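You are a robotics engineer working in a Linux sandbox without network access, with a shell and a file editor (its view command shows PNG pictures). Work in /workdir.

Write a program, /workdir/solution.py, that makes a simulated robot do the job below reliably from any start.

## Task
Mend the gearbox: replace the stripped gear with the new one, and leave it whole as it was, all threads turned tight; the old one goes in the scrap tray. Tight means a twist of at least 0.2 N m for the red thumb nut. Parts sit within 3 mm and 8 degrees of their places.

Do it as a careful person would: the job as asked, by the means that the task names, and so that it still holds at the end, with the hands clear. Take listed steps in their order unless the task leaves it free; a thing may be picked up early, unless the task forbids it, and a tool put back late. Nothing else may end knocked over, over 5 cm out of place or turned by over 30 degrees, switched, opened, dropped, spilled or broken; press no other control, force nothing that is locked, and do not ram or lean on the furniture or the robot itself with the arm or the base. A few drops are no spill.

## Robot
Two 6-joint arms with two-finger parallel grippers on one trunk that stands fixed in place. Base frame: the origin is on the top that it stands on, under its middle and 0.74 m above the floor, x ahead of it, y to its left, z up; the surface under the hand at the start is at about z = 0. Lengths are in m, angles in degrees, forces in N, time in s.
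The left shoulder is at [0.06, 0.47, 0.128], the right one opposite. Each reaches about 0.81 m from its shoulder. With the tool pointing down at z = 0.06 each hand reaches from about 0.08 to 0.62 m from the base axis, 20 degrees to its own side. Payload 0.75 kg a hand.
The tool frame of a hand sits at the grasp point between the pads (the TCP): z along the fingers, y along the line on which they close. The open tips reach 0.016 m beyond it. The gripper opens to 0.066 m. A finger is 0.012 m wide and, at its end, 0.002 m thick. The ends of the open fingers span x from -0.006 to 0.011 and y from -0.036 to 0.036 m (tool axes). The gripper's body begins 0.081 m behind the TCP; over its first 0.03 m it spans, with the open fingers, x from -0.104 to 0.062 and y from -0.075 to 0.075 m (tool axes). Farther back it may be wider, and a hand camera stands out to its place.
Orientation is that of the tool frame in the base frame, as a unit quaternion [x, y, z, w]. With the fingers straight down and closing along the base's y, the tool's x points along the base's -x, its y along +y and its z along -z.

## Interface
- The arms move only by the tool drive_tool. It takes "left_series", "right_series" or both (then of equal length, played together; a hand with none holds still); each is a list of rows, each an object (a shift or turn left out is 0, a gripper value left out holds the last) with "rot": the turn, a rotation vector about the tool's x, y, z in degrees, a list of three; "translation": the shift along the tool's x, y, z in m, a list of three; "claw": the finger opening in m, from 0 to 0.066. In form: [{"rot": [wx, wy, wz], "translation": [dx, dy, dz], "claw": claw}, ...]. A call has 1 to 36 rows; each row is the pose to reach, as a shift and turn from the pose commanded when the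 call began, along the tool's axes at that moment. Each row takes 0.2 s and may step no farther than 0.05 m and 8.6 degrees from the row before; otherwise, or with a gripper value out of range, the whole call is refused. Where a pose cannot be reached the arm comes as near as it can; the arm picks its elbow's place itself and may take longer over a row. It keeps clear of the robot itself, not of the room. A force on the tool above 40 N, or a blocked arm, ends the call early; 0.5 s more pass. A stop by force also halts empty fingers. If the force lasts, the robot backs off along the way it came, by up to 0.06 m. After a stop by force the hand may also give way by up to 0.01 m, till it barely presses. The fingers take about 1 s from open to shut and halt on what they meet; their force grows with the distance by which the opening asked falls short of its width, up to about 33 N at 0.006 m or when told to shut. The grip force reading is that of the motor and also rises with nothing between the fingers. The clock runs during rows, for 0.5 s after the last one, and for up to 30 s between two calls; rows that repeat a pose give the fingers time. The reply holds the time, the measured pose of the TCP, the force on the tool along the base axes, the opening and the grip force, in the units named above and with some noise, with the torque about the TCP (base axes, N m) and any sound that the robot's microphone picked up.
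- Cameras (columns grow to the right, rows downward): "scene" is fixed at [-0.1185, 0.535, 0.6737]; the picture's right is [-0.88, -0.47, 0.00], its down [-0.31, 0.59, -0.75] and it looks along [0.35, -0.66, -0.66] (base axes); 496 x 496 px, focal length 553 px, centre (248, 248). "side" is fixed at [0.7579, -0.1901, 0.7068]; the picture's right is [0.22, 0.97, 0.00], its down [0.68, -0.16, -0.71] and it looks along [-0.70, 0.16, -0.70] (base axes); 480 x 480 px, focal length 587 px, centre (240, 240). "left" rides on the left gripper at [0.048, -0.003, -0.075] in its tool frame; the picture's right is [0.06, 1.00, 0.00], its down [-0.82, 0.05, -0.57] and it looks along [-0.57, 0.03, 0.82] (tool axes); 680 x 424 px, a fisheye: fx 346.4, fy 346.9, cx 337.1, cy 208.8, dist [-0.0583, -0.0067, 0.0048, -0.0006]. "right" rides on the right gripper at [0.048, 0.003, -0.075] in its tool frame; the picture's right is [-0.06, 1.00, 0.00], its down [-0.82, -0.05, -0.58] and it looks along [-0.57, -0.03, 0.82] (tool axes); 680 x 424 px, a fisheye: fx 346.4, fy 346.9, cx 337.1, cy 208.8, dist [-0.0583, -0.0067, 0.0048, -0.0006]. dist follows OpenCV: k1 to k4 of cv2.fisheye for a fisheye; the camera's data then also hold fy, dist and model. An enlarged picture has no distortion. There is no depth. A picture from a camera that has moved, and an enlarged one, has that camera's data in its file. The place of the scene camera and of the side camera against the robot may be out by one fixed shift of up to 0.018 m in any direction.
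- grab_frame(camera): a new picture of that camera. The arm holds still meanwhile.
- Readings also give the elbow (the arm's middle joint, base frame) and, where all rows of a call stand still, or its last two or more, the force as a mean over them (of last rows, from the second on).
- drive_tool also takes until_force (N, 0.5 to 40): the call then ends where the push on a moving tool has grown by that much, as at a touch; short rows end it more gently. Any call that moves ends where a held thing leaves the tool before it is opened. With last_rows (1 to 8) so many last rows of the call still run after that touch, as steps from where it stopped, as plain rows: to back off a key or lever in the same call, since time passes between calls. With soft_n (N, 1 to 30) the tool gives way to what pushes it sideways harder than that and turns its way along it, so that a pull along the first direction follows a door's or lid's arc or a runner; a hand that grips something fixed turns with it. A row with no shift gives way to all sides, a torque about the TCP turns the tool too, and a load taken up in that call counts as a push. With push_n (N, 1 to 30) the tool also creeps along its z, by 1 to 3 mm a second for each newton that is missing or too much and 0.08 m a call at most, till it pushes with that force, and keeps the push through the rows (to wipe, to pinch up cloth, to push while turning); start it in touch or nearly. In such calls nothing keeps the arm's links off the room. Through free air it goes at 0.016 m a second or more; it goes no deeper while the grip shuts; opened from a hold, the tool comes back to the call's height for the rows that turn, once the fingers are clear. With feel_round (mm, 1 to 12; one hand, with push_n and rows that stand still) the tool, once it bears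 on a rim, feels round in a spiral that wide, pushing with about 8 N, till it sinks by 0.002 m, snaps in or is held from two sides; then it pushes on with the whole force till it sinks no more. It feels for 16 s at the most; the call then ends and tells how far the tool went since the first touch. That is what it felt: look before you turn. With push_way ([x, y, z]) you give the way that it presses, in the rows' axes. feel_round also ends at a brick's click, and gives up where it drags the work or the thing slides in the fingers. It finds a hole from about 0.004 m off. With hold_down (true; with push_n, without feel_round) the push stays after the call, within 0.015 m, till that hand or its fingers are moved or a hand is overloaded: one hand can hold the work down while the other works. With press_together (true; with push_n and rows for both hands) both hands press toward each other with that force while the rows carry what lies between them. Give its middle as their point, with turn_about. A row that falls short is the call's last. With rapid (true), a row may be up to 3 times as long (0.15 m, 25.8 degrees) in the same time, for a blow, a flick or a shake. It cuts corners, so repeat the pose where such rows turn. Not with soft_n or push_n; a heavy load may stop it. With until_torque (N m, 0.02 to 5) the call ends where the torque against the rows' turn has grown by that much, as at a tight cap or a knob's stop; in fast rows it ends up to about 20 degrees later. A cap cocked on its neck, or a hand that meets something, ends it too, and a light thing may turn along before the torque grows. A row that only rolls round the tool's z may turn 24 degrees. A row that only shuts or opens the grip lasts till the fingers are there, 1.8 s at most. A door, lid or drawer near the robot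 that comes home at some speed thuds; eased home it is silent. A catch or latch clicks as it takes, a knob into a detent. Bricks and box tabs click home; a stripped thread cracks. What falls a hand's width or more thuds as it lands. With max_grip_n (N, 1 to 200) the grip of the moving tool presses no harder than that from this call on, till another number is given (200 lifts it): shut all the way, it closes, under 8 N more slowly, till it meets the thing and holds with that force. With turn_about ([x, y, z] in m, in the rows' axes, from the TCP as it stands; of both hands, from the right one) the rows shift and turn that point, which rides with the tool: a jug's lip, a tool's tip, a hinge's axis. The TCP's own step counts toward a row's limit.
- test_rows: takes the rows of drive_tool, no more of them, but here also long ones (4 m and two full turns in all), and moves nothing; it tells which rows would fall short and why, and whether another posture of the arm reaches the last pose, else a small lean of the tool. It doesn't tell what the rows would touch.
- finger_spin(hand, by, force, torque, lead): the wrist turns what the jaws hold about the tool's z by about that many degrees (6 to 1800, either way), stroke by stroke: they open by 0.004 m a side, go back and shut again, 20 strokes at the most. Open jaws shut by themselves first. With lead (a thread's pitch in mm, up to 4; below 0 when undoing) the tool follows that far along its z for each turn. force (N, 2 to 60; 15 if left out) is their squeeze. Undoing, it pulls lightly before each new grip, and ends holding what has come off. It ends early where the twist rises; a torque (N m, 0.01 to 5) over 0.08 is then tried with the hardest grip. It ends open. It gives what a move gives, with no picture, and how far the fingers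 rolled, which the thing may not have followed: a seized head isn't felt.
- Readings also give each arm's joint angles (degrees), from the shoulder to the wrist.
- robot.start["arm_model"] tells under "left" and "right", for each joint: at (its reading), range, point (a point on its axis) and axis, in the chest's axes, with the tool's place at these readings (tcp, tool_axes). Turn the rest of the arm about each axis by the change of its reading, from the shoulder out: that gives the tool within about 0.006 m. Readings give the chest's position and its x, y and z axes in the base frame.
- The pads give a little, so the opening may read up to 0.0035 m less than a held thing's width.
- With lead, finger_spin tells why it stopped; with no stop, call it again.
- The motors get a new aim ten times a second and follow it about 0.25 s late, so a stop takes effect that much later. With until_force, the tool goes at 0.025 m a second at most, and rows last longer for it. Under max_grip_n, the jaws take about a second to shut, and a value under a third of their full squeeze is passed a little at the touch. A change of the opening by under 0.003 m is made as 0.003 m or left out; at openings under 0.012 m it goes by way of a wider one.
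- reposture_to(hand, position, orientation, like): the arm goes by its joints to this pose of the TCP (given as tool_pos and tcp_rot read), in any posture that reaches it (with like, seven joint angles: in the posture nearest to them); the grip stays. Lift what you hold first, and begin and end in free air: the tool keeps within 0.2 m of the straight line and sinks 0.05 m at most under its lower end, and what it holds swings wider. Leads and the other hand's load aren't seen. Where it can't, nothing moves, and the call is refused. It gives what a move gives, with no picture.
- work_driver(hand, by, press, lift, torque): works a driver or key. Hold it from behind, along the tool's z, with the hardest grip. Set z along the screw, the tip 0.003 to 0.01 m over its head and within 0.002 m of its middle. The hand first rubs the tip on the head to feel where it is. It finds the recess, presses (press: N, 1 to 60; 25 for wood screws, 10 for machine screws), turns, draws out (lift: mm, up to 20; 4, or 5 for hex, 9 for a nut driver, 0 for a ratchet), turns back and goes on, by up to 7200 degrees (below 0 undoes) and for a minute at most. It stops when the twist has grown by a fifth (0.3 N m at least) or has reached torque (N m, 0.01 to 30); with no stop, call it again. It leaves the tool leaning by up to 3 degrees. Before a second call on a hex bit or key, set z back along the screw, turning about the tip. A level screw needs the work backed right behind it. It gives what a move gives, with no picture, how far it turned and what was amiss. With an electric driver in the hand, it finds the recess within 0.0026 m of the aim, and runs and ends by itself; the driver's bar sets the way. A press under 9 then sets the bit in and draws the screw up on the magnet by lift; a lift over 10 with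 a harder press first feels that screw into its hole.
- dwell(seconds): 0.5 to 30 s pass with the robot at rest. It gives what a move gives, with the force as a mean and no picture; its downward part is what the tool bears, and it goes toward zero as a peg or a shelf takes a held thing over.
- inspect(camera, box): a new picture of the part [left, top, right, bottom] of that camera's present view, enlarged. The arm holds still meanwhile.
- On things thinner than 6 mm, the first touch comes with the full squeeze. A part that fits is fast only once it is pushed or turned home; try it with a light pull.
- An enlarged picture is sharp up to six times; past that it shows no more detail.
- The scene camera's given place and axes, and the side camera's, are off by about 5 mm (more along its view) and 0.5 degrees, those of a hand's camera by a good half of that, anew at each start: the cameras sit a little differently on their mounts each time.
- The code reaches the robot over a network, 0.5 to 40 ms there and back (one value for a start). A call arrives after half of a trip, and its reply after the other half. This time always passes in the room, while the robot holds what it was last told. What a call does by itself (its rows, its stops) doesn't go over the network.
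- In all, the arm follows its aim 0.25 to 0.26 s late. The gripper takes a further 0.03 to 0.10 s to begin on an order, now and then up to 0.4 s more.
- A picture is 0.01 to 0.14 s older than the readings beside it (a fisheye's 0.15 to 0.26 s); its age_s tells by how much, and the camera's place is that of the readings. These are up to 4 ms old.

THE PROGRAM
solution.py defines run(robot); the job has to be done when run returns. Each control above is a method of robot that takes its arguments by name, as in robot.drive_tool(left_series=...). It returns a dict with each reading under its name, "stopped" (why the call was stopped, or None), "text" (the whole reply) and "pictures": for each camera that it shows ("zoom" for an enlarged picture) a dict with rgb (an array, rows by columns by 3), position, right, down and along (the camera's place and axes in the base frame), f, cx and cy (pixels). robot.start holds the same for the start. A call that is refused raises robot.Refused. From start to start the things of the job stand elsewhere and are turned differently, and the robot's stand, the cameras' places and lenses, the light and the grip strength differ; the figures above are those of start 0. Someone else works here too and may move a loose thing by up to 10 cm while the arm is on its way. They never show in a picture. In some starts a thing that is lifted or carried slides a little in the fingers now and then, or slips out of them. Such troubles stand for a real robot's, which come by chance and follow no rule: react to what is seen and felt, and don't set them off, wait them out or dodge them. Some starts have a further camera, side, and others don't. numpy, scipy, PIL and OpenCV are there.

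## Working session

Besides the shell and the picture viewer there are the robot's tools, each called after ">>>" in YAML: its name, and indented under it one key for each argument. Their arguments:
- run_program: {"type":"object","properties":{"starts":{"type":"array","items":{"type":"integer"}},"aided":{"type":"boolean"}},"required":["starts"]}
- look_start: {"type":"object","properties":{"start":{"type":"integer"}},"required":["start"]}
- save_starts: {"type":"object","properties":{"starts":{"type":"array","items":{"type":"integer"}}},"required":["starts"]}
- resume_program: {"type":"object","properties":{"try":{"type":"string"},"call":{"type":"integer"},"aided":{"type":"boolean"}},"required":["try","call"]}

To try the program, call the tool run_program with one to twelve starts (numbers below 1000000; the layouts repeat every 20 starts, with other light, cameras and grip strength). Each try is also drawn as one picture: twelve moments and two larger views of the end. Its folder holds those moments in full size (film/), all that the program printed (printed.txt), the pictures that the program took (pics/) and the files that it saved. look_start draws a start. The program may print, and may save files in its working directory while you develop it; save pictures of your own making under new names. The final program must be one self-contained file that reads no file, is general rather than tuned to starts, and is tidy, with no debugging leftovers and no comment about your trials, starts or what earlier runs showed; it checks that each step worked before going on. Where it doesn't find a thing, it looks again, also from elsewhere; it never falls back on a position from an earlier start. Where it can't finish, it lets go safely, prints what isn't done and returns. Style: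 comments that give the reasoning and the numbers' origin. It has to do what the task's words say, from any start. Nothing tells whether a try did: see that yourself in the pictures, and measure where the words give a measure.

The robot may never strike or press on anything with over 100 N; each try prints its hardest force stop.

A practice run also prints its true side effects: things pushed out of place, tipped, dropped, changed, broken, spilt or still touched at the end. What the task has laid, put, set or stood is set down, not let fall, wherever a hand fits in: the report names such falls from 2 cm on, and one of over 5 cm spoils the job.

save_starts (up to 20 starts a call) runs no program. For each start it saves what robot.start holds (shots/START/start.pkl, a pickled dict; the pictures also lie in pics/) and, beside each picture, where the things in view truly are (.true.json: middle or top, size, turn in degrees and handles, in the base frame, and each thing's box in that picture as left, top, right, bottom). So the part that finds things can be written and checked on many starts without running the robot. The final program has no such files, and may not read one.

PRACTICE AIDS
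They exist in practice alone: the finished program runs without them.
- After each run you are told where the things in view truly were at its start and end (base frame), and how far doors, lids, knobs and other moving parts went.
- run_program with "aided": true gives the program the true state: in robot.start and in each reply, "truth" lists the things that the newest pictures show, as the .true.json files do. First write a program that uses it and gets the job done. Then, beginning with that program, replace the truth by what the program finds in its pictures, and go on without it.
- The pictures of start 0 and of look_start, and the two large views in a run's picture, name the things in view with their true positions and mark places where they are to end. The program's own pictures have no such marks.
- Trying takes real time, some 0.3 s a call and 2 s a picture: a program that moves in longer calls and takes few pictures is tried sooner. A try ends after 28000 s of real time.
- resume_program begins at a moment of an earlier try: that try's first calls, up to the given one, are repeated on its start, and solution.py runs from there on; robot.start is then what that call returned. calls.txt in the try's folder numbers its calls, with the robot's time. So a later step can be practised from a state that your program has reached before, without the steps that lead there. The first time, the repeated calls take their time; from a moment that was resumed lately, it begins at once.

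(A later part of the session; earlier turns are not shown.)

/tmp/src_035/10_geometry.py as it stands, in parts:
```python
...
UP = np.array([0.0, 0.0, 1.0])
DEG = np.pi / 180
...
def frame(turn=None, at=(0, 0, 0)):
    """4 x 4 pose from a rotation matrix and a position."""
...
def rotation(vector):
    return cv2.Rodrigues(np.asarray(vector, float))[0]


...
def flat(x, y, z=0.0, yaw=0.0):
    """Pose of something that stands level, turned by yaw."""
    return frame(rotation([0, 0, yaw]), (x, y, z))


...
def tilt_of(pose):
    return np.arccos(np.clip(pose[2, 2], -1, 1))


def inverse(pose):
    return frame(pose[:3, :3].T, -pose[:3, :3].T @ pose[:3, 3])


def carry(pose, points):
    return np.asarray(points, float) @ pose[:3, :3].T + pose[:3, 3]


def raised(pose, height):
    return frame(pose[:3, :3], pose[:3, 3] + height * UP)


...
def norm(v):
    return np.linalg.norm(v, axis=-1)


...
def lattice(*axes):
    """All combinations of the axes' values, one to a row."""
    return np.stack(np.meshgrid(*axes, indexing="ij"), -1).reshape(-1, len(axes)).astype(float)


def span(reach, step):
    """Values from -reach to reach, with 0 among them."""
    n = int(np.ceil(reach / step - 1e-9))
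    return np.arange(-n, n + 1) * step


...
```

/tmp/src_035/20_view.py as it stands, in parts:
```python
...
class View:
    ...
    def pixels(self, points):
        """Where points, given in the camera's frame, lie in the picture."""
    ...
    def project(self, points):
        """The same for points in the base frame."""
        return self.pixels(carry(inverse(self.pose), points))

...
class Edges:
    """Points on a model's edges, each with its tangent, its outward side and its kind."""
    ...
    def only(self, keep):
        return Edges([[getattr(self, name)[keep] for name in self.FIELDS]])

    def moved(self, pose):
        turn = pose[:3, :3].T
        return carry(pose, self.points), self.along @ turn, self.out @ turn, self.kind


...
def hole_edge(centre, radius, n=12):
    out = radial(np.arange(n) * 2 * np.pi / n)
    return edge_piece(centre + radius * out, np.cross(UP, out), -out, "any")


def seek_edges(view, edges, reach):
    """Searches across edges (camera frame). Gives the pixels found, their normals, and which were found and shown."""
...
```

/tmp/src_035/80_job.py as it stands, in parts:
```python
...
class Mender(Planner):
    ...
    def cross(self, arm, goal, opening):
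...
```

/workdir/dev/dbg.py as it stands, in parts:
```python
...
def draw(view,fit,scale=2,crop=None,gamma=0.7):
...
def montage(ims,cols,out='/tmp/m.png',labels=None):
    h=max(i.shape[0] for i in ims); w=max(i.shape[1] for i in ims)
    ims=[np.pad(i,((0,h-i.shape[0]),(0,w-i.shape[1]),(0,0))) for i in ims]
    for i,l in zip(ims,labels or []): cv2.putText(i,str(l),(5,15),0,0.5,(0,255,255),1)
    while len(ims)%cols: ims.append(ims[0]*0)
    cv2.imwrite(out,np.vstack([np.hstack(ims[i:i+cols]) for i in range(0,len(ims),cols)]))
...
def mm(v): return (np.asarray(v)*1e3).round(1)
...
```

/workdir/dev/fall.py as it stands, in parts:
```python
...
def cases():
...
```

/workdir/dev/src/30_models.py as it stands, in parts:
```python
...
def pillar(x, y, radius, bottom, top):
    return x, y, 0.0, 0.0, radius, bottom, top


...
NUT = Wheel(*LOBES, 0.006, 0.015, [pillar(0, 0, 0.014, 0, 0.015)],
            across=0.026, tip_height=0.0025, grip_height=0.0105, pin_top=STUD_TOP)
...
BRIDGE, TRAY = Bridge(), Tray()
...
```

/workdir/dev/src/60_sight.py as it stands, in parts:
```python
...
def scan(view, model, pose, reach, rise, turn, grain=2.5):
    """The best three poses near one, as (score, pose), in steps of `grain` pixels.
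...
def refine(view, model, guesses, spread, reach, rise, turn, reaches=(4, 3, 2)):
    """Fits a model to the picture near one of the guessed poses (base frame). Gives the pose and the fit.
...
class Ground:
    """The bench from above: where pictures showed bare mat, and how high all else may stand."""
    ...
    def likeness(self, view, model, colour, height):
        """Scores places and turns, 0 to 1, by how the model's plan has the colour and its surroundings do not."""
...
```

```bash
cd /workdir/dev; sed -n 260,480p src/80_job.py; echo -------; cat full.py hx.py drop.py fall.py dbg.py; cat /tmp/a.py
```

```text
            self.tray.pose = flat(*pose[:2, 3], 0, yaw_of(pose))
        elif not self.ground.looks_bare(view, site, part.model):
            self.bad_spots.append(site[:2, 3])
            raise Trouble(f"the place for the {part.name} is taken")
        arm.line(over(site[2, 3] + 0.012), 0.01, touching=True, rest=0)
        self.check(arm)
        if self.lower(part, over, site[2, 3]) > site[2, 3] + 0.005:
            self.bad_spots.append(site[:2, 3])
            raise Trouble(f"something is under the {part.name}")
        self.let_go(part, False)
        part.pose[2, 3] = site[2, 3]
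        pose = self.sight_part(self.look(arm), part)
        if pose is None:
            self.mislay(part)
        part.pose = pose

    def put_on(self, part):
        """Threads the held part onto its shaft or studs and leads it down to its seat."""
        arm, model = part.hand, part.model
        site = self.choose_site(part, self.seat_sites(part))
        if site is None:
            self.set_down(part, self.parking_sites)
            raise Trouble(f"the {part.name} needs another grip")
        local = inverse(self.gearbox()) @ site
        over = lambda height: self.gearbox() @ raised(local, height - local[2, 3]) @ inverse(part.in_hand)
        self.travel(arm, over(model.pin_top + 0.012))
        for _ in range(5):
            view = self.look(arm)
            if view.load_seen:
                arm.line(over(model.pin_top + 0.003), 0.005)
                arm.settle(over(model.pin_top + 0.003), 0.0007)
                self.check(arm)
                # The chamfers lead the part in from about 2.5 mm off. If it stands on the pin's end, it stays high.
                arm.line(over(model.pin_top - 0.003 - 2 * arm.give()), 0.002, touching=True)
                self.check(arm)
                say("   caught", mm(self.pose_of(part)[2, 3] - model.pin_top), arm.force, view.gearbox_seen)  # DEV
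                if self.pose_of(part)[2, 3] < model.pin_top - 0.0035:
                    break
            arm.line(over(model.pin_top + 0.008), 0.004)
        else:
            self.set_down(part, self.parking_sites)
            raise Trouble(f"the {part.name} does not go on")
        bottom = THREAD_START if model is NUT else local[2, 3]
        if self.lower(part, over, bottom) > bottom + 0.008:
            self.bad_poses.append(arm.tool)
            arm.line(over(model.pin_top + 0.008), 0.004, touching=True)
            raise Trouble(f"the {part.name} sticks on its way down")
        self.let_go(part, True)
        pose = self.sight_part(self.look(arm), part, 0.002, 0.008)
        if pose is None:
            self.mislay(part)
        if pose[2, 3] > bottom + 0.003:
            raise Trouble(f"the {part.name} is not down on its seat")

    def bring(self, part, goals):
        """Takes a part from wherever it is and puts it on one of the goals."""
        if goals == self.tray_sites and self.tray.pose is None:
            self.search(self.tray)
        if self.pose_of(part) is None:
            self.search(part)
            if part.seated and goals == self.seat_sites:
                return
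        if not part.hand:
            self.take(part, goals)
        if goals == self.seat_sites:
            self.put_on(part)
        else:
            self.set_down(part, goals)

    # ------------------------------------------------------------ the thumb nuts

    def straddle(self, nut):
        """Brings the open fingers round a nut. Gives the arm, its poses through a stroke, and the nut's height."""
        arm, tools = self.choose_strokes(nut)
        planned, middle = self.gearbox(), len(tools) // 2
        self.travel(arm, raised(tools[middle], 0.03), NUT.across + SPARE_OPENING)
        pose = self.sight_part(self.look(arm), nut, 0.002, 0.008)
        if pose is None:
            self.mislay(nut)
        tools = self.gearbox() @ inverse(planned) @ tools
        arm.line(raised(tools[middle], 0.02), 0.01)
        arm.settle(raised(tools[middle], 0.02), 0.0012)
        arm.line(tools[middle], 0.005)
        arm.settle(tools[middle])
        self.check(arm)
        self.belief.loosen("case", [0.0005, 0.0005, 0.2 * DEG])  # the twist will shift the case between its blocks
        return arm, tools, pose[2, 3]

    def swing(self, arm, tools, holding):
        """Turns the hand about the stud through these poses, holding the nut or open, and checks that it stayed on it."""
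        width = NUT.across + SPARE_OPENING * (not holding)
        claw = None if abs(arm.width - width) < 0.004 else 0 if holding else width
        path = arm.joints_for(tools)
        if tilt_of(tools[0] @ frame(hand_turn(0))) < 1.5 * DEG:
            # An upright hand only rolls, which may go three times as fast. Open, it first makes good what the thread has dragged it.
            stand = (arm.q if holding or norm(gap(tools[-1], arm.tool)[:3]) < 0.0015 else path[-1])[:5]
            path = [np.r_[stand, roll] for roll in (arm.q[5], path[-1, 5])]
        arm.follow(path, touching=holding, rest=int(not holding), claw=claw)
        if not holding and norm(gap(tools[-1], arm.tool)[:3]) > 0.003:
            arm.settle(tools[-1], 0.0015, 3)
        self.check(arm)
        if abs(arm.width - width) > 0.003 or norm(gap(tools[-1], arm.tool)[:3]) > 0.006:
            self.leave_nut(arm)
            raise Trouble("the fingers came off the nut")

    def leave_nut(self, arm):
        arm.grip(NUT.across + SPARE_OPENING)
        arm.line(raised(arm.tool, 0.03), 0.008, touching=True)

    def take_off(self, nut):
        if nut.seated:
            arm, tools, _ = self.straddle(nut)
            self.swing(arm, tools[len(tools) // 2::-1], False)
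            # Off the thread a nut just spins, so spare turns do no harm.
            for _ in range(int(np.ceil((THREAD_TURNS + 0.8) * len(TURNS) / (len(tools) - 1)))):
                self.swing(arm, tools[1:], True)
                self.swing(arm, tools[-2::-1], False)
            self.leave_nut(arm)
            pose = self.sight_part(self.look(arm), nut, 0.002, 0.008)
            if pose is not None and pose[2, 3] < THREAD_START - 0.003:
                raise Trouble(f"the {nut.name} has not come up its thread")
        self.bring(nut, self.parking_sites)

    def fasten(self, nut):
        free = 0
        if not nut.seated:
            self.bring(nut, self.seat_sites)
            free = THREAD_TURNS - 0.7
        arm, tools, _ = self.straddle(nut)
        self.swing(arm, tools[len(tools) // 2:], False)
        tight = self.screw_down(arm, tools[::-1], free)
        self.leave_nut(arm)
        pose = self.sight_part(self.look(arm), nut, 0.002, 0.008)
        if not tight or pose is None or pose[2, 3] > BRIDGE_TOP + 0.003:
            raise Trouble(f"the {nut.name} is not tight on the bridge")

    def screw_down(self, arm, tools, free):
        """Turns the nut stroke by stroke, the first `free` turns without a pause. Says whether it got tight."""
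        # What the reading shows with the nut running free; a lean brings more joints' friction into it.
        friction = 0.05 + 0.22 * np.sin(tilt_of(tools[0] @ frame(hand_turn(0))))
        last, at, turned, twists = len(tools) - 1, 0, 0, [0]
        while turned < (THREAD_TURNS + 2) * len(TURNS):
            if at == last:
                self.swing(arm, tools[-2::-1], False)
                at = 0
            # On the bridge the twist grows by 0.011 N m a degree: 22 degrees at a time cannot overshoot, and 7.5 find the mark.
            steps = min(last if turned + last <= free * len(TURNS) else 3 if twists[-1] < 0.1 else 1, last - at)
            self.swing(arm, tools[at + 1:at + 1 + steps], True)
            at, turned = at + steps, turned + steps
            twists.append(arm.torque[2] - friction)
            say("   twist", turned * 7.5, round(twists[-1], 2), mm(arm.width), mm(gap(arm.tool, tools[at])[:3]))  # DEV
            # Either the mark is reached, or the pads slip short of it but above what is asked.
            if twists[-1] > TIGHT and twists[-2] > 0.1 or len(twists) > 8 and np.median(twists[-8:]) > 0.24:
                return True
        return False

    # ------------------------------------------------------------ the whole

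    def withdraw(self):
        for arm in self.arms:
            self.rest(arm)

    def plan_steps(self):
        """The job as (description, action, arguments). The gears overlap, so they come off from the top and go back from the bottom."""
        stack = [self.bridge, self.output, self.middle]
        return [("find the gearbox", self.survey, ())] \
            + [(f"take the {nut.name} off", self.take_off, (nut,)) for nut in self.nuts] \
            + [(f"take the {part.name} off", self.bring, (part, self.parking_sites)) for part in stack] \
            + [("put the stripped gear in the scrap tray", self.bring, (self.old, self.tray_sites))] \
            + [(f"put the {part.name} on", self.bring, (part, self.seat_sites)) for part in [self.new] + stack[::-1]] \
            + [(f"screw the {nut.name} tight", self.fasten, (nut,)) for nut in self.nuts] \
            + [("draw the hands clear", self.withdraw, ())]

    def persist(self, action, arguments=()):
        """Runs an action, and takes it up again from wherever a mishap leaves it. Says whether it got done."""
        for _ in range(TRIES):
            try:
                action(*arguments)
                self.bad_poses.clear()
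                return True
            except (Trouble, self.robot.Refused) as trouble:
                print(f"Trouble: {trouble}.")
        return False

    def mend(self):
        while self.steps and self.persist(*self.steps[0][1:]):
            self.steps.pop(0)
            self.stage()  # DEV

    def free_hands(self):
        for part in self.parts:
            if part.hand:
                self.set_down(part, self.parking_sites)

    def lay_down(self, part):
        """The last resort for a held part: straight down, 6 mm at a time, until it bears on something."""
        arm, before = part.hand, np.inf
        while before - arm.tool[2, 3] > 0.002:
            before = arm.tool[2, 3]
            arm.line(raised(arm.tool, -0.006), touching=True)
        self.let_go(part, False)

    def give_up(self):
        if not self.persist(self.free_hands):
            for part in self.parts:
                if part.hand:
                    self.persist(self.lay_down, (part,))
        self.persist(self.withdraw)
        print("Not done: " + "; ".join(step[0] for step in self.steps[:-1] or self.steps) + ".")


def run(robot):
    mender = Mender(robot)
    mender.mend()
    if mender.steps:
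        mender.give_up()
    else:
        print("The gearbox has its new gear and is shut tight; the stripped gear is in the scrap tray.")
-------
import sys, traceback, builtins
STOP=globals().get('STOP',0)
def run(robot):
    log=open('log.txt','w',buffering=1)
    if BLOB: robot,M=restore(robot,BLOB)
    else: robot=Counted(robot); M=Mender(robot)
    def say(*a): builtins.print('[%d %.0f]'%(robot.n,robot.clock),*a,file=log)
    def shout(*a): say(*a); builtins.print('[%d]'%robot.n,*a)
    globals()['say']=say; globals()['print']=lambda *a: None if a[0].startswith('Trouble') else say(*a)
    views=[]
    def flush(keep=0):
        while len(views)>keep:
            n,v=views.pop(0); cv2.imwrite('v%03d.jpg'%n,draw(v,1.0))
            builtins.print('     v%03d'%n,v.arm.side,[(round(float(f.share),2),f.met) for f in v.fits],file=log)
    pic=Arm.picture
    def picture(a):
        flush(4 if len(M.steps)==14 else 0); v=pic(a); views.append((robot.n,v)); return v
    Arm.picture=picture
    for name in ('take','set_down','put_on','straddle','search'):
        def wrap(name,f):
            def g(s,part,*a,**k):
                flush(); say(name,part.name,part.hand and part.hand.side); return f(s,part,*a,**k)
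            g.__name__=name; return g
        setattr(Mender,name,wrap(name,getattr(Mender,name)))
    init=Trouble.__init__
    def tinit(s,m): shout('TROUBLE',m); Exception.__init__(s,m)
    Trouble.__init__=tinit
    class Stop(Exception): pass
    def stage(s):
        flush(); checkpoint(robot,'%02d'%(14-len(s.steps)),s)
        if 14-len(s.steps)==STOP: raise Stop()
    Mender.stage=stage
    t0=time.process_time()
    try:
        M.mend(); builtins.print('DONE' if not M.steps else 'GAVE UP '+M.steps[0][0])
        if M.steps: checkpoint(robot,'end',M); M.give_up()
    except Stop: pass
    except Exception: shout(traceback.format_exc()[-700:]); checkpoint(robot,'end',M)
    flush(); builtins.print('cpu',round(time.process_time()-t0))
    pickle.dump(LOG,open('moves.pkl','wb'))
    g=M.ground; cv2.imwrite('map.png',np.dstack([g.heights*900,g.ever_bare*150,g.now_bare*60])[::-1,::-1].astype('uint8'))


# ---- dev helpers (never in the final program)
import pickle, base64, time, zlib
np.set_printoptions(precision=3,suppress=True,linewidth=200)
class Counted:
    def __init__(s,robot,n=0): s.__dict__.update(r=robot,n=n,start=robot.start,Refused=robot.Refused,truth=robot.start.get('truth',[]),clock=0)
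    def __getattr__(s,name):
        f=getattr(s.r,name)
        def g(**k):
            out=f(**k); s.n+=1
            if out.get('truth') and out.get('pictures'): s.truth=out['truth']
            s.clock=out.get('clock',s.clock)
            return out
        return g
class _P(pickle.Pickler):
    def persistent_id(s,o):
        if isinstance(o,Counted): return 'robot'
        if isinstance(o,type) and o.__name__ in globals() and globals()[o.__name__] is o and o.__module__==Counted.__module__: return 'c:'+o.__name__
        for n in ('GEAR','NUT','BRIDGE','TRAY','is_pale','is_black','is_brown','is_red','is_blue'):
            if o is globals()[n]: return 'c:'+n
        if isinstance(o,View): return 'n:'
        if isinstance(o,dict) and 'pictures' in o and 'text' in o: return 'reply'
def checkpoint(robot,name,state):
    with open('ck_%s.pkl'%name,'wb') as f: _P(f).dump((robot.n,state))
    print('CK',name,'call',robot.n,'t',robot.clock)
def restore(robot,blob):
    import io
    c=Counted(robot)
    class U(pickle.Unpickler):
        def persistent_load(s,p): return c if p=='robot' else robot.start if p=='reply' else None if p=='n:' else globals()[p[2:]]
    n,state=U(io.BytesIO(zlib.decompress(base64.b64decode(blob)))).load()
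    c.n=n
    return c,state
def tr(robot,*names):
    return [(t['name'][:6],t['centre'],t['yaw'],t['tilt']) for t in robot.truth if any(n in t['name'] for n in names) and 'centre' in t]

def fresh(robot,n):
    c=Counted(robot,n); c.start={**pickle.loads(zlib.decompress(base64.b64decode(BLOB))),**c.dwell(seconds=.5)}; return c
def draw(view,scale=1.5):
    im=(255*(np.clip(view.rgb[:,:,::-1],0,255)/255)**.7).astype('uint8'); im[view.free==0]//=2
    im=cv2.resize(im,None,fx=scale,fy=scale,interpolation=cv2.INTER_CUBIC)
    for f in view.fits:
        if not hasattr(f,'debug'): continue
        for a,v,s,m in zip(*f.debug):
            if s: cv2.circle(im,tuple(((a+.5)*scale*16-8).astype(int)),16,(0,255,0) if v and abs(m)<1.0 else (0,160,255) if v else (0,0,255),-1,cv2.LINE_AA,4)
    return im
def mm(v): return (np.asarray(v)*1e3).round(1)
import builtins,traceback
class Sab(Counted):
    """opens the claw in the course of the next crossing"""
    armed=None
    def drive_tool(s,**k):
        key=next(iter(k)); rows=k[key]
        if s.armed is not None and len(rows)>6:
            n=int(s.armed*(len(rows)-4)); s.armed=None
            rows=[dict(r) for r in rows[:n+3]]; rows[n]['claw']=0.066
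            Counted.__getattr__(s,'drive_tool')(**{key:rows})
            out=Counted.__getattr__(s,'drive_tool')(**{key:[{'claw':0.0}]}); out['stopped']='slip'; return out
        return Counted.__getattr__(s,'drive_tool')(**k)
def run(robot):
    log=open('log.txt','w',buffering=1)
    c,M=restore(robot,BLOB); c.__class__=Sab; robot=c
    globals()['say']=lambda *a: builtins.print('[%d]'%robot.n,*a,file=log)
    rng=np.random.default_rng(robot.n); data=[]
    follow=Arm.follow; want=[None]
    def f(a,path,touching=False,**k):
        if want[0] is not None and not touching and M.load(a): robot.armed,want[0]=want[0],None
        return follow(a,path,touching,**k)
    Arm.follow=f
    grab=Counted.__getattr__(robot,'grab_frame'); last=[None]
    def g(**k): last[0]=grab(**k); return last[0]
    robot.grab_frame=g
    for part in [*M.nuts,M.bridge,M.output,M.middle,M.old,M.new]:
        for n in range(4):
            try:
                goals=M.parking_sites if part.seated else M.seat_sites
                seated=part.seated
                M.take(part,goals); arm=part.hand
                site=M.choose_site(part,goals(part))
                if site is None: raise Trouble('no site')
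                want[0]=rng.uniform(0.05,0.55) if seated else rng.uniform(0.15,0.7)
                try: M.travel(arm,raised(site,0.055 if seated else part.model.pin_top+0.012-site[2,3])@inverse(part.in_hand))
                except Trouble as t: say(t)
                if part.hand: say('not dropped'); want[0]=robot.armed=None; M.set_down(part,M.parking_sites); continue
                views=[]
                p=M.vantage(arm,np.r_[part.near,0],0.3,0); M.travel(arm,p,0.066); v=M.look(arm); views.append((last[0]['pictures'][arm.side],v.pose,v.free))
                name='thumb nut' if part.model is NUT else part.name
                ts=[t for t in robot.truth if name in t['name'] and all(o is part or o.model is not NUT or M.pose_of(o) is None or norm(M.pose_of(o)[:2,3]-t['centre'][:2])>0.01 for o in M.parts)]
                if not ts: builtins.print(part.name,'not in view'); break
                t=ts[0]; at=np.array(t['centre'])
                builtins.print(part.name[:6],'from',mm(carry(inverse(M.gearbox()),np.r_[part.near,0])[:2]).round(),'to',mm(carry(inverse(M.gearbox()),at)).round(),'tilt',t['tilt'],'foot',t['foot_top_z'][0])
                part.pose=flat(*at[:2],t['foot_top_z'][0],(t['yaw']+90)*DEG)
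                for yaw in (0,120,-120):
                    p=M.vantage(arm,at,0.15,yaw*DEG,-25*DEG)
                    if p is not None: M.travel(arm,p,0.066); v=M.look(arm); views.append((last[0]['pictures'][arm.side],v.pose,v.free))
                data.append(dict(name=part.name,truth=t,near=part.near,views=views,gearbox=M.gearbox(),others={o.name:(o.seated,M.pose_of(o)) for o in M.parts}))
                pickle.dump(data,open('drops.pkl','wb'))
                if t['tilt']>2 or t['foot_top_z'][0]>0.009: break
                if part is M.bridge: part.pose=M.label_end(v,part.pose)
            except Trouble as t:
                builtins.print(part.name,'trouble',t); want[0]=robot.armed=None
                if part.hand: M.set_down(part,M.parking_sites)
                break
exec(open('/workdir/dev/dbg.py').read())
def cases():
    for f in sorted(glob.glob('/workdir/runs/*/drops.pkl')):
        for k,d in enumerate(pickle.load(open(f,'rb'))):
            vs=[]
            for p,pose,free in d['views']:
                v=View(p); v.pose=pose; v.free=free; vs.append(v)
            d['views']=vs; d['id']=f.split('/')[3][:3]+'.%d'%k
            n=d['name']; d['model']=NUT if 'nut' in n else BRIDGE if n=='bridge' else GEAR
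            d['colour']={'fir':is_red,'sec':is_red,'bri':is_blue,'out':is_pale,'new':is_pale,'mid':is_black,'str':is_brown}[n[:3]]
            yield d
import json,glob,pickle,sys,time
def _src(*names):
    import glob
    return ''.join(open(f).read() for f in sorted(glob.glob('/workdir/dev/src/*.py')) if not names or any(n in f for n in names))
exec(_src())
np.set_printoptions(precision=4,suppress=True,linewidth=200)
def load(f):
    f=f[:-4] if f.endswith('.png') else f
    d=json.load(open(f+'.json')); d['rgb']=cv2.imread(f+'.png')[:,:,::-1].copy(); return d
def draw(view,fit,scale=2,crop=None,gamma=0.7):
    im=(255*(np.clip(view.rgb[:,:,::-1],0,255)/255)**gamma).astype('uint8'); im[view.free==0]//=2
    im=cv2.resize(im,None,fx=scale,fy=scale,interpolation=cv2.INTER_CUBIC)
    for f in (fit if isinstance(fit,list) else [fit]):
        if f is None or not hasattr(f,'debug'): continue
        for a,v,s,m in zip(*f.debug):
            if s: cv2.circle(im,tuple(((a+.5)*scale*16-8).astype(int)),16,(0,255,0) if v and abs(m)<1.0 else (0,160,255) if v else (0,0,255),-1,cv2.LINE_AA,4)
    if crop: im=im[max(0,int(crop[1]*scale)):int(crop[3]*scale),max(0,int(crop[0]*scale)):int(crop[2]*scale)]
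    return np.ascontiguousarray(im)
def montage(ims,cols,out='/tmp/m.png',labels=None):
    h=max(i.shape[0] for i in ims); w=max(i.shape[1] for i in ims)
    ims=[np.pad(i,((0,h-i.shape[0]),(0,w-i.shape[1]),(0,0))) for i in ims]
    for i,l in zip(ims,labels or []): cv2.putText(i,str(l),(5,15),0,0.5,(0,255,255),1)
    while len(ims)%cols: ims.append(ims[0]*0)
    cv2.imwrite(out,np.vstack([np.hstack(ims[i:i+cols]) for i in range(0,len(ims),cols)]))
def ck(path):
    import io
    st=pickle.load(open('/workdir/shots/%d/start.pkl'%(int(path.split('start')[1].split('/')[0])%20),'rb'))
    class U(pickle.Unpickler):
        def persistent_load(s,p): return None if p in('robot','n:','reply') else globals()[p[2:]]
    return U(open(path,'rb')).load()[1]
def moves(d):
    L=pickle.load(open(d+'/moves.pkl','rb'))
    ns=[int(l.split()[0]) for l in open(d+'/calls.txt') if 'drive_tool' in l][-len(L):]
    return dict(zip(ns,L))
def say(*a): print(*a)
def mm(v): return (np.asarray(v)*1e3).round(1)
def picfile(d,n):
    vs=sorted(int(f[-7:-4]) for f in glob.glob(d+'/v*.jpg'))
    ps=sorted((f for f in glob.glob(d+'/pics/*.png') if '/000_' not in f),key=lambda f:int(f.split('/')[-1].split('_')[0]))
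    return ps[len(ps)-len(vs)+vs.index(n)]
exec(open('/workdir/dev/fall.py').read())
g=Ground(); ims=[]; lab=[]
def bore(view,pose,model):
    e=Edges([Edges([hole_edge(model.height*UP,0.0033,24)]).moved(inverse(view.pose)@pose)])
    found,normal,valid,shown=seek_edges(view,e,3)
    return int((valid&(norm(found-view.pixels(e.points))<1.5)).sum())
sel=sys.argv[1:]
for d in cases():
    if d['model'] is BRIDGE or sel and d['id'] not in sel: continue
    at=np.array(d['truth']['centre']); out=[]; model=d['model']
    for v in d['views'][1:]:
        t0=time.time(); px=v.project(at); eye=v.pose[:3,3]
        finds=sorted(((s,raised(p,h)) for h in (0.01,0.04,0.07) for s,p in g.likeness(v,d['model'],d['colour'],h)),key=lambda f:-f[0])
        finds=[f for f in finds if norm(v.project(f[1][:3,3])-px)*norm(eye-at)/346<0.02]
        if not finds: out.append('none'); continue
        c=finds[0][1][:3,3]; s=(eye-c)/norm(eye-c); a=np.cross(UP,s); face=rotation(a/norm(a)*np.arccos(s[2]))
        mid=(model.foot+model.thickness)/2
        G=[frame(face@rotation((*t,0)),c)@flat(0,0,-mid) for t in lattice(*[span(63*DEG,9*DEG)]*2) if norm(t)<64*DEG]
        C=sorted((f for q in G for f in scan(v,model,q,0.008,0.012,0,5)[:1]),key=lambda f:-f[0])[:30]
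        t1=time.time()
        pose,fit=refine(v,model,[p for _,p in C],np.r_[[0.01]*3,[5*DEG]*3],0.001,0.004,np.pi,(6,4,3,2))
        up=model.upturned; pu=pose@flat(0,0,model.thickness-up.thickness)
        b=bore(v,pose,model),bore(v,pu,up)
        m,p=(model,pose) if b[0]>b[1] else (up,pu)
        out.append('%.2f/%d b%s t%.0f e%s %.0f+%.0fs'%(fit.share,fit.met,b,tilt_of(pose)/DEG,mm(carry(p,m.height/2*UP)-at).round().astype(int),t1-t0,time.time()-t1))
        x,y=px.astype(int); ims.append(draw(v,fit,1.2,(x-90,y-90,x+90,y+90))); lab.append(d['id'])
    print(d['id'],d['name'][:6],'t%d'%(d['truth']['tilt']),' | '.join(out),flush=True)
montage(ims,9,labels=lab,out='/tmp/m%s.png'%sel[0])
```

```bash
cd /workdir/dev; export OMP_NUM_THREADS=1 OPENBLAS_NUM_THREADS=1; cat > /tmp/l1.py <<'E'
exec(open('/workdir/dev/fall.py').read())
ims=[];lab=[]
for d in cases():
    t=d['truth']; at=np.array(t['centre'])
    print(d['id'],d['name'],'tilt',t['tilt'],'at',mm(at),'rel',mm(carry(inverse(d['gearbox']),at)).round(),'views',len(d['views']),'near',mm(d['near']-at[:2]).round())
    if d['model'] is BRIDGE:
        for v in d['views']: ims.append(draw(v,None,0.6)); lab.append(d['id'])
montage(ims,4,labels=lab)
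print(t)
E
python3 /tmp/l1.py
```

```text
037.0 first nut tilt 0 at [253.  91.   8.] rel [ 48. 143.   8.] views 4 near [-48. -59.]
037.1 first nut tilt 0 at [194. 108.   8.] rel [-11. 160.   8.] views 4 near [ 28. -59.]
037.2 first nut tilt 0 at [196.  92.   8.] rel [ -9. 144.   8.] views 4 near [  8. -59.]
037.3 first nut tilt 0 at [197.  94.   8.] rel [ -8. 146.   8.] views 4 near [  8. -45.]
037.4 second nut tilt 180 at [ 225. -219.    8.] rel [  19. -167.    8.] views 4 near [-19.  87.]
037.5 bridge tilt 180 at [ 105. -124.    5.] rel [-100.  -72.    5.] views 4 near [ 46. -38.]
037.6 output gear tilt 143 at [ 273. -103.   22.] rel [ 68. -51.  22.] views 4 near [-41. -78.]
037.7 middle gear tilt 36 at [202. -58.  81.] rel [-3. -6. 81.] views 4 near [ 38. -76.]
037.8 new gear tilt 0 at [ 319. -198.   11.] rel [ 113. -147.   11.] views 4 near [-46. 104.]
038.0 first nut tilt 0 at [256.  60.   8.] rel [-96. 113.   8.] views 4 near [ 56. -25.]
038.1 first nut tilt 180 at [242.  19.   8.] rel [-110.   72.    8.] views 4 near [96. 12.]
038.2 second nut tilt 0 at [ 289. -132.    8.] rel [-61. -79.   8.] views 4 near [34. -6.]
038.3 second nut tilt 180 at [ 228. -248.    8.] rel [-121. -195.    8.] views 4 near [113. 108.]
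038.4 bridge tilt 0 at [350. -50.  70.] rel [-1.  4. 70.] views 4 near [-64.  -7.]
039.0 first nut tilt 0 at [182. 180.   8.] rel [-69. 181.   8.] views 4 near [ 35. -49.]
039.1 first nut tilt 0 at [183. 180.   8.] rel [-68. 181.   8.] views 4 near [ 33. -50.]
039.2 first nut tilt 180 at [172. 133.   8.] rel [-79. 134.   8.] views 4 near [ 69. -34.]
039.3 second nut tilt 180 at [ 326. -180.    8.] rel [  76. -179.    8.] views 4 near [-75.  94.]
039.4 bridge tilt 0 at [250.   0.  70.] rel [-0.  1. 70.] views 4 near [-17. -28.]
{'name': 'bearing bridge', 'centre': [0.25, 0.0, 0.07], 'size': [0.196, 0.03, 0.009], 'yaw': -90.0, 'tilt': 0, 'foot_top_z': [0.065, 0.074]}
```

View /tmp/m.png

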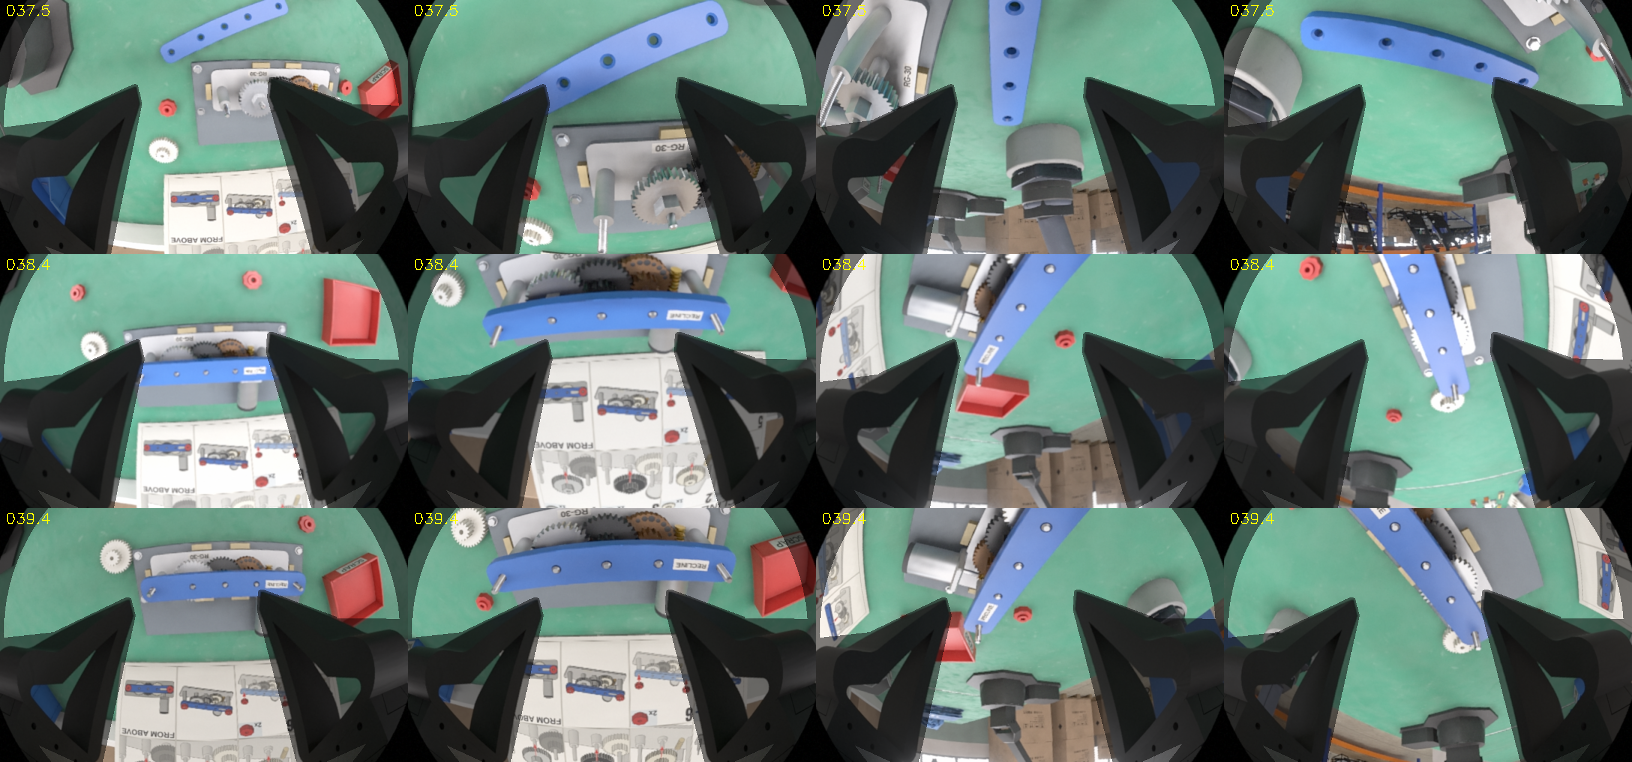

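```bash
cd /workdir; ls -d runs/03[5-9]*; ls -la runs/*/drops.pkl; for d in runs/03[6-9]*; do echo == $d; cat $d/printed.txt | cut -c1-150 | head -30; done; df -h /workdir | tail -1
```

```text
runs/035_start42
runs/035_start43
runs/035_start47
runs/035_start48
runs/035_start51
runs/035_start52
runs/035_start54
runs/035_start58
runs/036_start43
runs/037_start42
runs/038_start33
runs/039_start58
-rw-r--r-- 1 agent agent 41552884 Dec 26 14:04 runs/037_start42/drops.pkl
-rw-r--r-- 1 agent agent 23085990 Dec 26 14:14 runs/038_start33/drops.pkl
-rw-r--r-- 1 agent agent 23085987 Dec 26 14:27 runs/039_start58/drops.pkl
== runs/036_start43
first  from [ 1. 85.] to [-74.  89.   8.] tilt 0 foot 0.0
first nut trouble the fingers do not get down round the first nut
second from [  1. -86.] to [-209.  -89.   14.] tilt 90 foot -0.005
bridge from [-86. 129.] to [-58.  74.  20.] tilt 9 foot 0.0
output from [ -74. -134.] to [-46. -86.  21.] tilt 25 foot -0.001
middle from [-41.  40.] to [-2.  2. 82.] tilt 17 foot 0.062
stripped gear trouble no hand can take the stripped gear
Traceback (most recent call last):
  File "solution.py", line 1839, in run
    try: M.travel(arm,raised(site,0.055 if seated else part.model.pin_top+0.012-site[2,3])@inverse(part.in_hand))
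                                                                                ~~~~^^^^^
TypeError: 'NoneType' object is not subscriptable
== runs/037_start42
first  from [-0. 84.] to [ 48. 143.   8.] tilt 0 foot 0.0
first  from [ 17. 101.] to [-11. 160.   8.] tilt 0 foot 0.0
first  from [-1. 85.] to [ -9. 144.   8.] tilt 0 foot 0.0
first  from [ -0. 101.] to [ -8. 146.   8.] tilt 0 foot 0.0
second from [  1. -81.] to [  19. -167.    8.] tilt 180 foot 0.0
bridge from [ -54. -110.] to [-100.  -72.    5.] tilt 180 foot 0.0
output from [  27. -129.] to [ 68. -51.  22.] tilt 143 foot -0.007
middle from [ 35. -82.] to [-3. -6. 81.] tilt 36 foot 0.055
stripped gear trouble the stripped gear is not where it was
new ge from [ 67. -42.] to [ 113. -146.   11.] tilt 0 foot 0.0
new gear trouble the new gear is not where it was
== runs/038_start33
first  from [-39.  88.] to [-96. 113.   8.] tilt 0 foot 0.0
first  from [-14.  85.] to [-110.   72.    8.] tilt 180 foot 0.0
second from [-27. -84.] to [-61. -79.   8.] tilt 0 foot 0.0
second from [ -9. -86.] to [-121. -195.    8.] tilt 180 foot 0.0
bridge from [-65.  -4.] to [-1.  4. 70.] tilt 0 foot 0.065
output gear trouble no hand can take the output gear
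middle gear trouble no hand can take the middle gear
stripped gear trouble no hand can take the stripped gear
new gear trouble no site
== runs/039_start58
first  from [-34. 132.] to [-69. 181.   8.] tilt 0 foot 0.0
first  from [-35. 131.] to [-68. 181.   8.] tilt 0 foot 0.0
first  from [-10. 100.] to [-79. 134.   8.] tilt 180 foot 0.0
second from [  0. -85.] to [  76. -179.    8.] tilt 180 foot 0.0
bridge from [-17. -28.] to [-0.  1. 70.] tilt 0 foot 0.065
output gear trouble no hand can take the output gear
middle gear trouble no hand can take the middle gear
stripped gear trouble no hand can take the stripped gear
new gear trouble no site
/dev/vda        252G  5.8G   76G   8% /
```

```bash
cd /workdir/dev; export OMP_NUM_THREADS=1 OPENBLAS_NUM_THREADS=1; cat > /tmp/a.py <<'E'
exec(open('/workdir/dev/fall.py').read())
g=Ground(); ims=[]; lab=[]
def bore(view,pose,model):
    e=Edges([Edges([hole_edge(model.height*UP,0.0033,24)]).moved(inverse(view.pose)@pose)])
    found,normal,valid,shown=seek_edges(view,e,3)
    return int((valid&(norm(found-view.pixels(e.points))<1.5)).sum())
par=int(sys.argv[1])
for k,d in enumerate(cases()):
    if d['model'] is BRIDGE or k%2!=par or d['id'] in ('037.1','037.2','037.3','039.1'): continue
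    at=np.array(d['truth']['centre']); out=[]; kind=d['model']
    for v in d['views'][1:]:
        t0=time.time(); px=v.project(at); eye=v.pose[:3,3]
        finds=sorted(((s,raised(p,h)) for h in (0.01,0.04,0.07) for s,p in g.likeness(v,d['model'],d['colour'],h)),key=lambda f:-f[0])
        finds=[f for f in finds if norm(v.project(f[1][:3,3])-px)*norm(eye-at)/346<0.02]
        if not finds: out.append('none'); continue
        c=finds[0][1][:3,3]; s=(eye-c)/norm(eye-c); a=np.cross(UP,s); face=rotation(a/norm(a)*np.arccos(s[2]))
        o='h%d '%(c[2]*1e3)
        for model in (kind,kind.upturned):
            mid=(model.foot+model.thickness)/2
            G=[frame(face@rotation((*t,0)),c)@flat(0,0,-mid) for t in lattice(*[span(63*DEG,9*DEG)]*2) if norm(t)<64*DEG]
            C=sorted((f for q in G for f in scan(v,model,q,0.008,0.012,0,5)[:1]),key=lambda f:-f[0])[:30]
            pose,fit=refine(v,model,[p for _,p in C],np.r_[[0.01]*3,[5*DEG]*3],0.001,0.004,np.pi,(6,4,3,2))
            o+='%.2f/%d b%d t%.0f e%s; '%(fit.share,fit.met,bore(v,pose,model),tilt_of(pose)/DEG,mm(carry(pose,model.height/2*UP)-at).round().astype(int))
            x,y=px.astype(int); ims.append(draw(v,fit,1.6,(x-70,y-70,x+70,y+70))); lab.append(d['id'])
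        out.append(o)
    print(d['id'],d['name'][:6],'t%d'%(d['truth']['tilt']),'\n    '+'\n    '.join(out),flush=True)
montage(ims,6,labels=lab,out='/tmp/m%s.png'%par)
E
(timeout 500 python3 /tmp/a.py 0 > /tmp/o0 &  timeout 500 python3 /tmp/a.py 1 > /tmp/o1; wait); cat /tmp/o0 /tmp/o1
```

```text
037.0 first  t0 
    h10 0.92/104 b24 t1 e[ 4 -2  1]; 0.80/90 b9 t1 e[ 4 -2  7]; 
    h10 0.96/108 b24 t1 e[ 6 -2  0]; 0.58/62 b14 t22 e[ 8 -4  6]; 
    h10 1.00/114 b24 t1 e[ 6 -1  0]; 0.83/89 b10 t1 e[ 6 -1  6]; 
037.4 second t180 
    h10 0.81/92 b9 t0 e[ 6 -1 -6]; 0.86/97 b24 t5 e[ 6 -1 -1]; 
    h10 0.81/92 b10 t1 e[ 6 -1 -5]; 0.91/99 b14 t2 e[ 6 -1  1]; 
    h10 0.82/93 b10 t2 e[ 5 -1 -7]; 0.80/87 b10 t0 e[6 0 0]; 
037.6 output t143 
    none
    h10 0.84/149 b0 t37 e[13 -2  9]; 0.87/166 b4 t37 e[ 6 -1  0]; 
    h10 0.82/136 b0 t37 e[13 -1 10]; 0.85/163 b4 t37 e[ 6 -1  0]; 
037.8 new ge t0 
    h10 0.96/170 b24 t0 e[ 6 -2  0]; 0.88/168 b8 t0 e[  6  -2 -12]; 
    h10 0.98/182 b24 t0 e[ 6 -2 -1]; 0.92/168 b8 t1 e[  5  -2 -12]; 
    h10 0.98/181 b24 t0 e[ 6 -2  0]; 0.90/171 b9 t0 e[  6  -2 -12]; 
038.1 first  t180 
    h10 0.45/44 b15 t23 e[ 0 -2 -3]; 0.63/70 b24 t3 e[ 3 -2 -2]; 
    h10 0.47/47 b17 t37 e[ 2 -4 -3]; 0.54/61 b22 t3 e[-1  1 -8]; 
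    h10 0.70/80 b10 t2 e[ 3 -2 -6]; 0.58/64 b24 t3 e[ 1 -4 -4]; 
038.3 second t180 
    h10 0.41/44 b14 t19 e[-3 -2 -2]; 0.55/62 b24 t4 e[ 2 -2 -2]; 
    h10 0.43/45 b14 t26 e[ 0 -1 -5]; 0.64/66 b7 t2 e[ 0 -2  1]; 
    h10 0.73/82 b11 t2 e[ 0 -2 -6]; 0.59/64 b8 t2 e[ 0 -2  0]; 
039.0 first  t0 
    h10 0.97/107 b24 t2 e[ 1 -2  0]; 0.45/44 b14 t15 e[-1 -2  7]; 
    h10 0.95/108 b24 t1 e[ 2 -2  1]; 0.45/47 b15 t17 e[ 3 -2  4]; 
    h10 0.87/100 b24 t2 e[2 0 1]; 0.45/50 b15 t18 e[ 2 -1  3]; 
039.2 first  t180 
    h10 0.78/86 b8 t2 e[ 1 -1 -5]; 0.91/98 b23 t4 e[ 1 -1  2]; 
    h10 0.73/64 b15 t42 e[ 1  0 -4]; 0.82/92 b8 t0 e[ 2 -2  1]; 
    h10 0.81/92 b6 t1 e[ 2 -1 -5]; 0.88/97 b12 t1 e[ 2 -1  2]; 
037.7 middle t36 
    h40 0.89/148 b24 t36 e[ 6 -1 -1]; 0.47/89 b17 t28 e[  8   4 -17]; 
    h70 0.97/155 b24 t36 e[ 6 -1  0]; 0.85/136 b10 t34 e[  3   6 -10]; 
    h70 0.62/105 b23 t34 e[ 6 -2  0]; 0.53/102 b15 t32 e[ 4  4 -8]; 
038.0 first  t0 
    h10 1.00/114 b24 t2 e[ 2 -4  0]; 0.77/86 b4 t1 e[ 2 -4  5]; 
    h10 0.95/108 b24 t2 e[ 3 -4 -1]; 0.56/59 b14 t20 e[ 4 -6  5]; 
    h10 0.99/114 b24 t2 e[ 3 -2  1]; 0.51/56 b14 t18 e[3 0 5]; 
038.2 second t0 
    h10 1.00/113 b24 t0 e[ 0 -3  0]; 0.80/82 b5 t0 e[ 0 -3  6]; 
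    h10 0.96/110 b24 t2 e[ 0 -4  0]; 0.73/75 b3 t1 e[ 0 -3  6]; 
    h10 0.99/113 b24 t0 e[ 0 -2  0]; 0.62/66 b15 t13 e[ 0 -2  4]; 
039.3 second t180 
    h10 0.51/55 b15 t19 e[-4 -1 -3]; 0.70/79 b24 t4 e[ 0 -1 -1]; 
    h10 0.82/93 b10 t2 e[ 0 -1 -5]; 0.89/98 b15 t2 e[ 0 -1  1]; 
    h10 0.50/53 b13 t20 e[ 0 -1 -6]; 0.85/93 b11 t2 e[-1  0  1]; 
```

```bash
cd /workdir/dev; export OMP_NUM_THREADS=1 OPENBLAS_NUM_THREADS=1; cat > /tmp/b.py <<'E'
exec(open('/workdir/dev/fall.py').read())
ims=[];lab=[]
for d in cases():
    if d['id'] not in ('037.4','038.1','038.3','039.3','037.6','039.0'): continue
    at=np.array(d['truth']['centre'])
    for v in d['views'][1:]:
        r=50 if d['model'] is NUT else 85
        x,y=v.project(at+(0.003,-0.002,0)).astype(int); ims.append(draw(v,None,130/r,(x-r,y-r,x+r,y+r),0.9)); lab.append(d['id'])
montage(ims,6,labels=lab)
E
python3 /tmp/b.py
```

```text
(no output)
```

View /tmp/m.png

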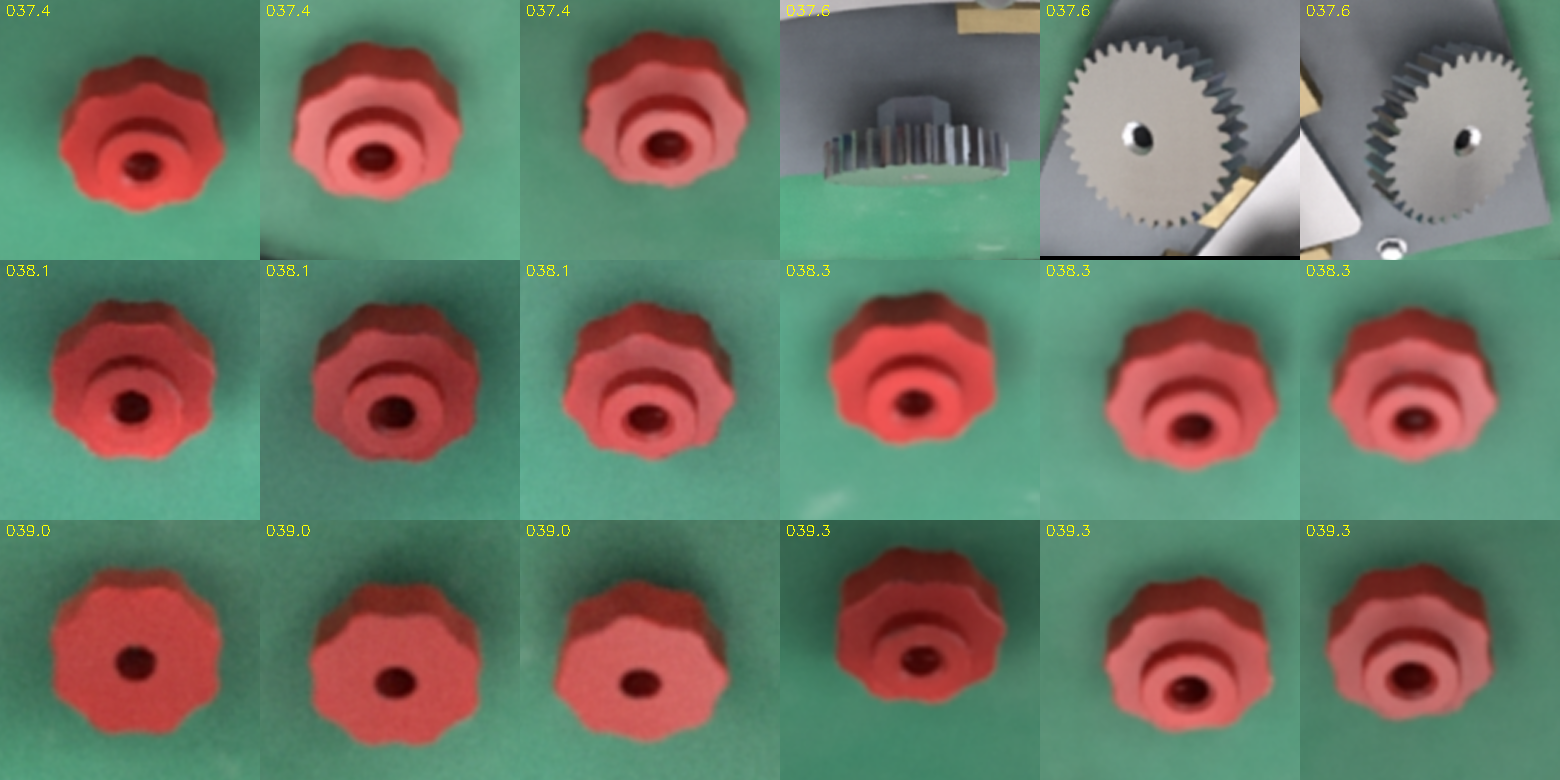

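```bash
cd /workdir/dev; export OMP_NUM_THREADS=1 OPENBLAS_NUM_THREADS=1; cat > /tmp/a.py <<'E'
exec(open('/workdir/dev/fall.py').read())
g=Ground(); ims=[]; lab=[]
def ring(view,pose,r,z):
    e=Edges([Edges([hole_edge(z*UP,r,24)]).moved(inverse(view.pose)@pose)])
    found,normal,valid,shown=seek_edges(view,e,2)
    return int((valid&(norm(found-view.pixels(e.points))<0.8)).sum())
NUT.upturned.solids[1]=pillar(0,0,0.008,0.009,0.015)
class M:
    def __init__(s,m): s.m=m; s.period=m.period
    def edges(s,eye):
        e=s.m.edges(eye); return e.only(norm(e.points[:,:2])>0.005)
for k,d in enumerate(cases()):
    if d['id'] not in ('037.4','038.1','038.3','039.3','037.6','039.2'): continue
    at=np.array(d['truth']['centre']); out=[]; kind=d['model']; model=kind.upturned
    for v in d['views'][1:]:
        px=v.project(at); eye=v.pose[:3,3]
        if kind is NUT:
            G=[flat(*at[:2],0)]
            pose,fit=refine(v,M(model),G,np.r_[0.005,0.005,0.002,[1*DEG]*2,0.5],0.01,0,np.pi)
        else:
            if v is d['views'][1]: continue
            c=at+(0.006,-0.001,0); s=(eye-c)/norm(eye-c); a=np.cross(UP,s); face=rotation(a/norm(a)*np.arccos(s[2]))
            G=[frame(face@rotation((*t,0)),c)@flat(0,0,-0.011) for t in lattice(*[span(63*DEG,9*DEG)]*2) if norm(t)<64*DEG]
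            C=sorted((f for q in G for f in scan(v,M(model),q,0.008,0.012,0,5)[:1]),key=lambda f:-f[0])[:30]
            pose,fit=refine(v,M(model),[p for _,p in C],np.r_[[0.01]*3,[5*DEG]*3],0.001,0.004,np.pi,(6,4,3,2))
        print(d['id'],'%.2f'%fit.share,mm(pose[2,3]),[ring(v,pose,r/1e3,model.height) for r in np.arange(3,9.6,0.5)])
        x,y=px.astype(int); ims.append(draw(v,fit,1.8,(x-70,y-70,x+70,y+70))); lab.append(d['id'])
print(np.arange(3,9.6,0.5))
montage(ims,6,labels=lab)
E
timeout 500 python3 /tmp/a.py
```

```text
037.4 0.94 0.8 [4, 3, 11, 5, 0, 0, 0, 0, 2, 3, 13, 12, 4, 3]
037.4 0.97 0.7 [7, 12, 12, 9, 4, 0, 0, 1, 7, 8, 10, 14, 4, 4]
037.4 0.96 0.2 [4, 7, 22, 13, 0, 0, 0, 1, 7, 7, 16, 15, 1, 3]
037.6 0.98 12.8 [10, 1, 1, 20, 11, 1, 2, 1, 0, 0, 0, 0, 0, 0]
037.6 0.96 13.3 [3, 1, 8, 20, 14, 1, 1, 3, 3, 3, 1, 0, 0, 0]
038.1 0.98 0.6 [7, 8, 9, 1, 1, 1, 1, 2, 11, 8, 9, 8, 3, 6]
038.1 0.95 0.1 [3, 5, 15, 8, 0, 1, 2, 2, 5, 6, 9, 11, 7, 9]
038.1 0.99 0.5 [4, 4, 16, 11, 0, 0, 0, 2, 6, 12, 8, 10, 4, 3]
038.3 0.96 0.6 [1, 4, 8, 5, 0, 0, 0, 0, 3, 8, 4, 10, 9, 4]
038.3 0.96 0.8 [3, 6, 11, 7, 0, 0, 0, 0, 5, 9, 10, 10, 5, 3]
038.3 0.99 0.9 [1, 7, 11, 9, 0, 0, 0, 1, 6, 11, 10, 9, 4, 2]
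039.2 0.94 1.4 [10, 4, 12, 0, 0, 2, 3, 5, 8, 9, 13, 4, 3, 7]
039.2 0.94 1.2 [4, 6, 13, 4, 0, 1, 1, 2, 7, 4, 6, 12, 7, 4]
039.2 1.00 1.2 [4, 9, 16, 8, 0, 0, 1, 3, 6, 10, 6, 14, 11, 6]
039.3 0.89 1.0 [5, 2, 8, 6, 0, 0, 0, 0, 3, 7, 9, 12, 4, 3]
039.3 1.00 0.8 [6, 10, 13, 9, 3, 0, 0, 0, 6, 8, 8, 14, 7, 3]
039.3 1.00 0.5 [2, 8, 20, 12, 3, 0, 0, 1, 6, 9, 14, 12, 6, 2]
[3.  3.5 4.  4.5 5.  5.5 6.  6.5 7.  7.5 8.  8.5 9.  9.5]
```

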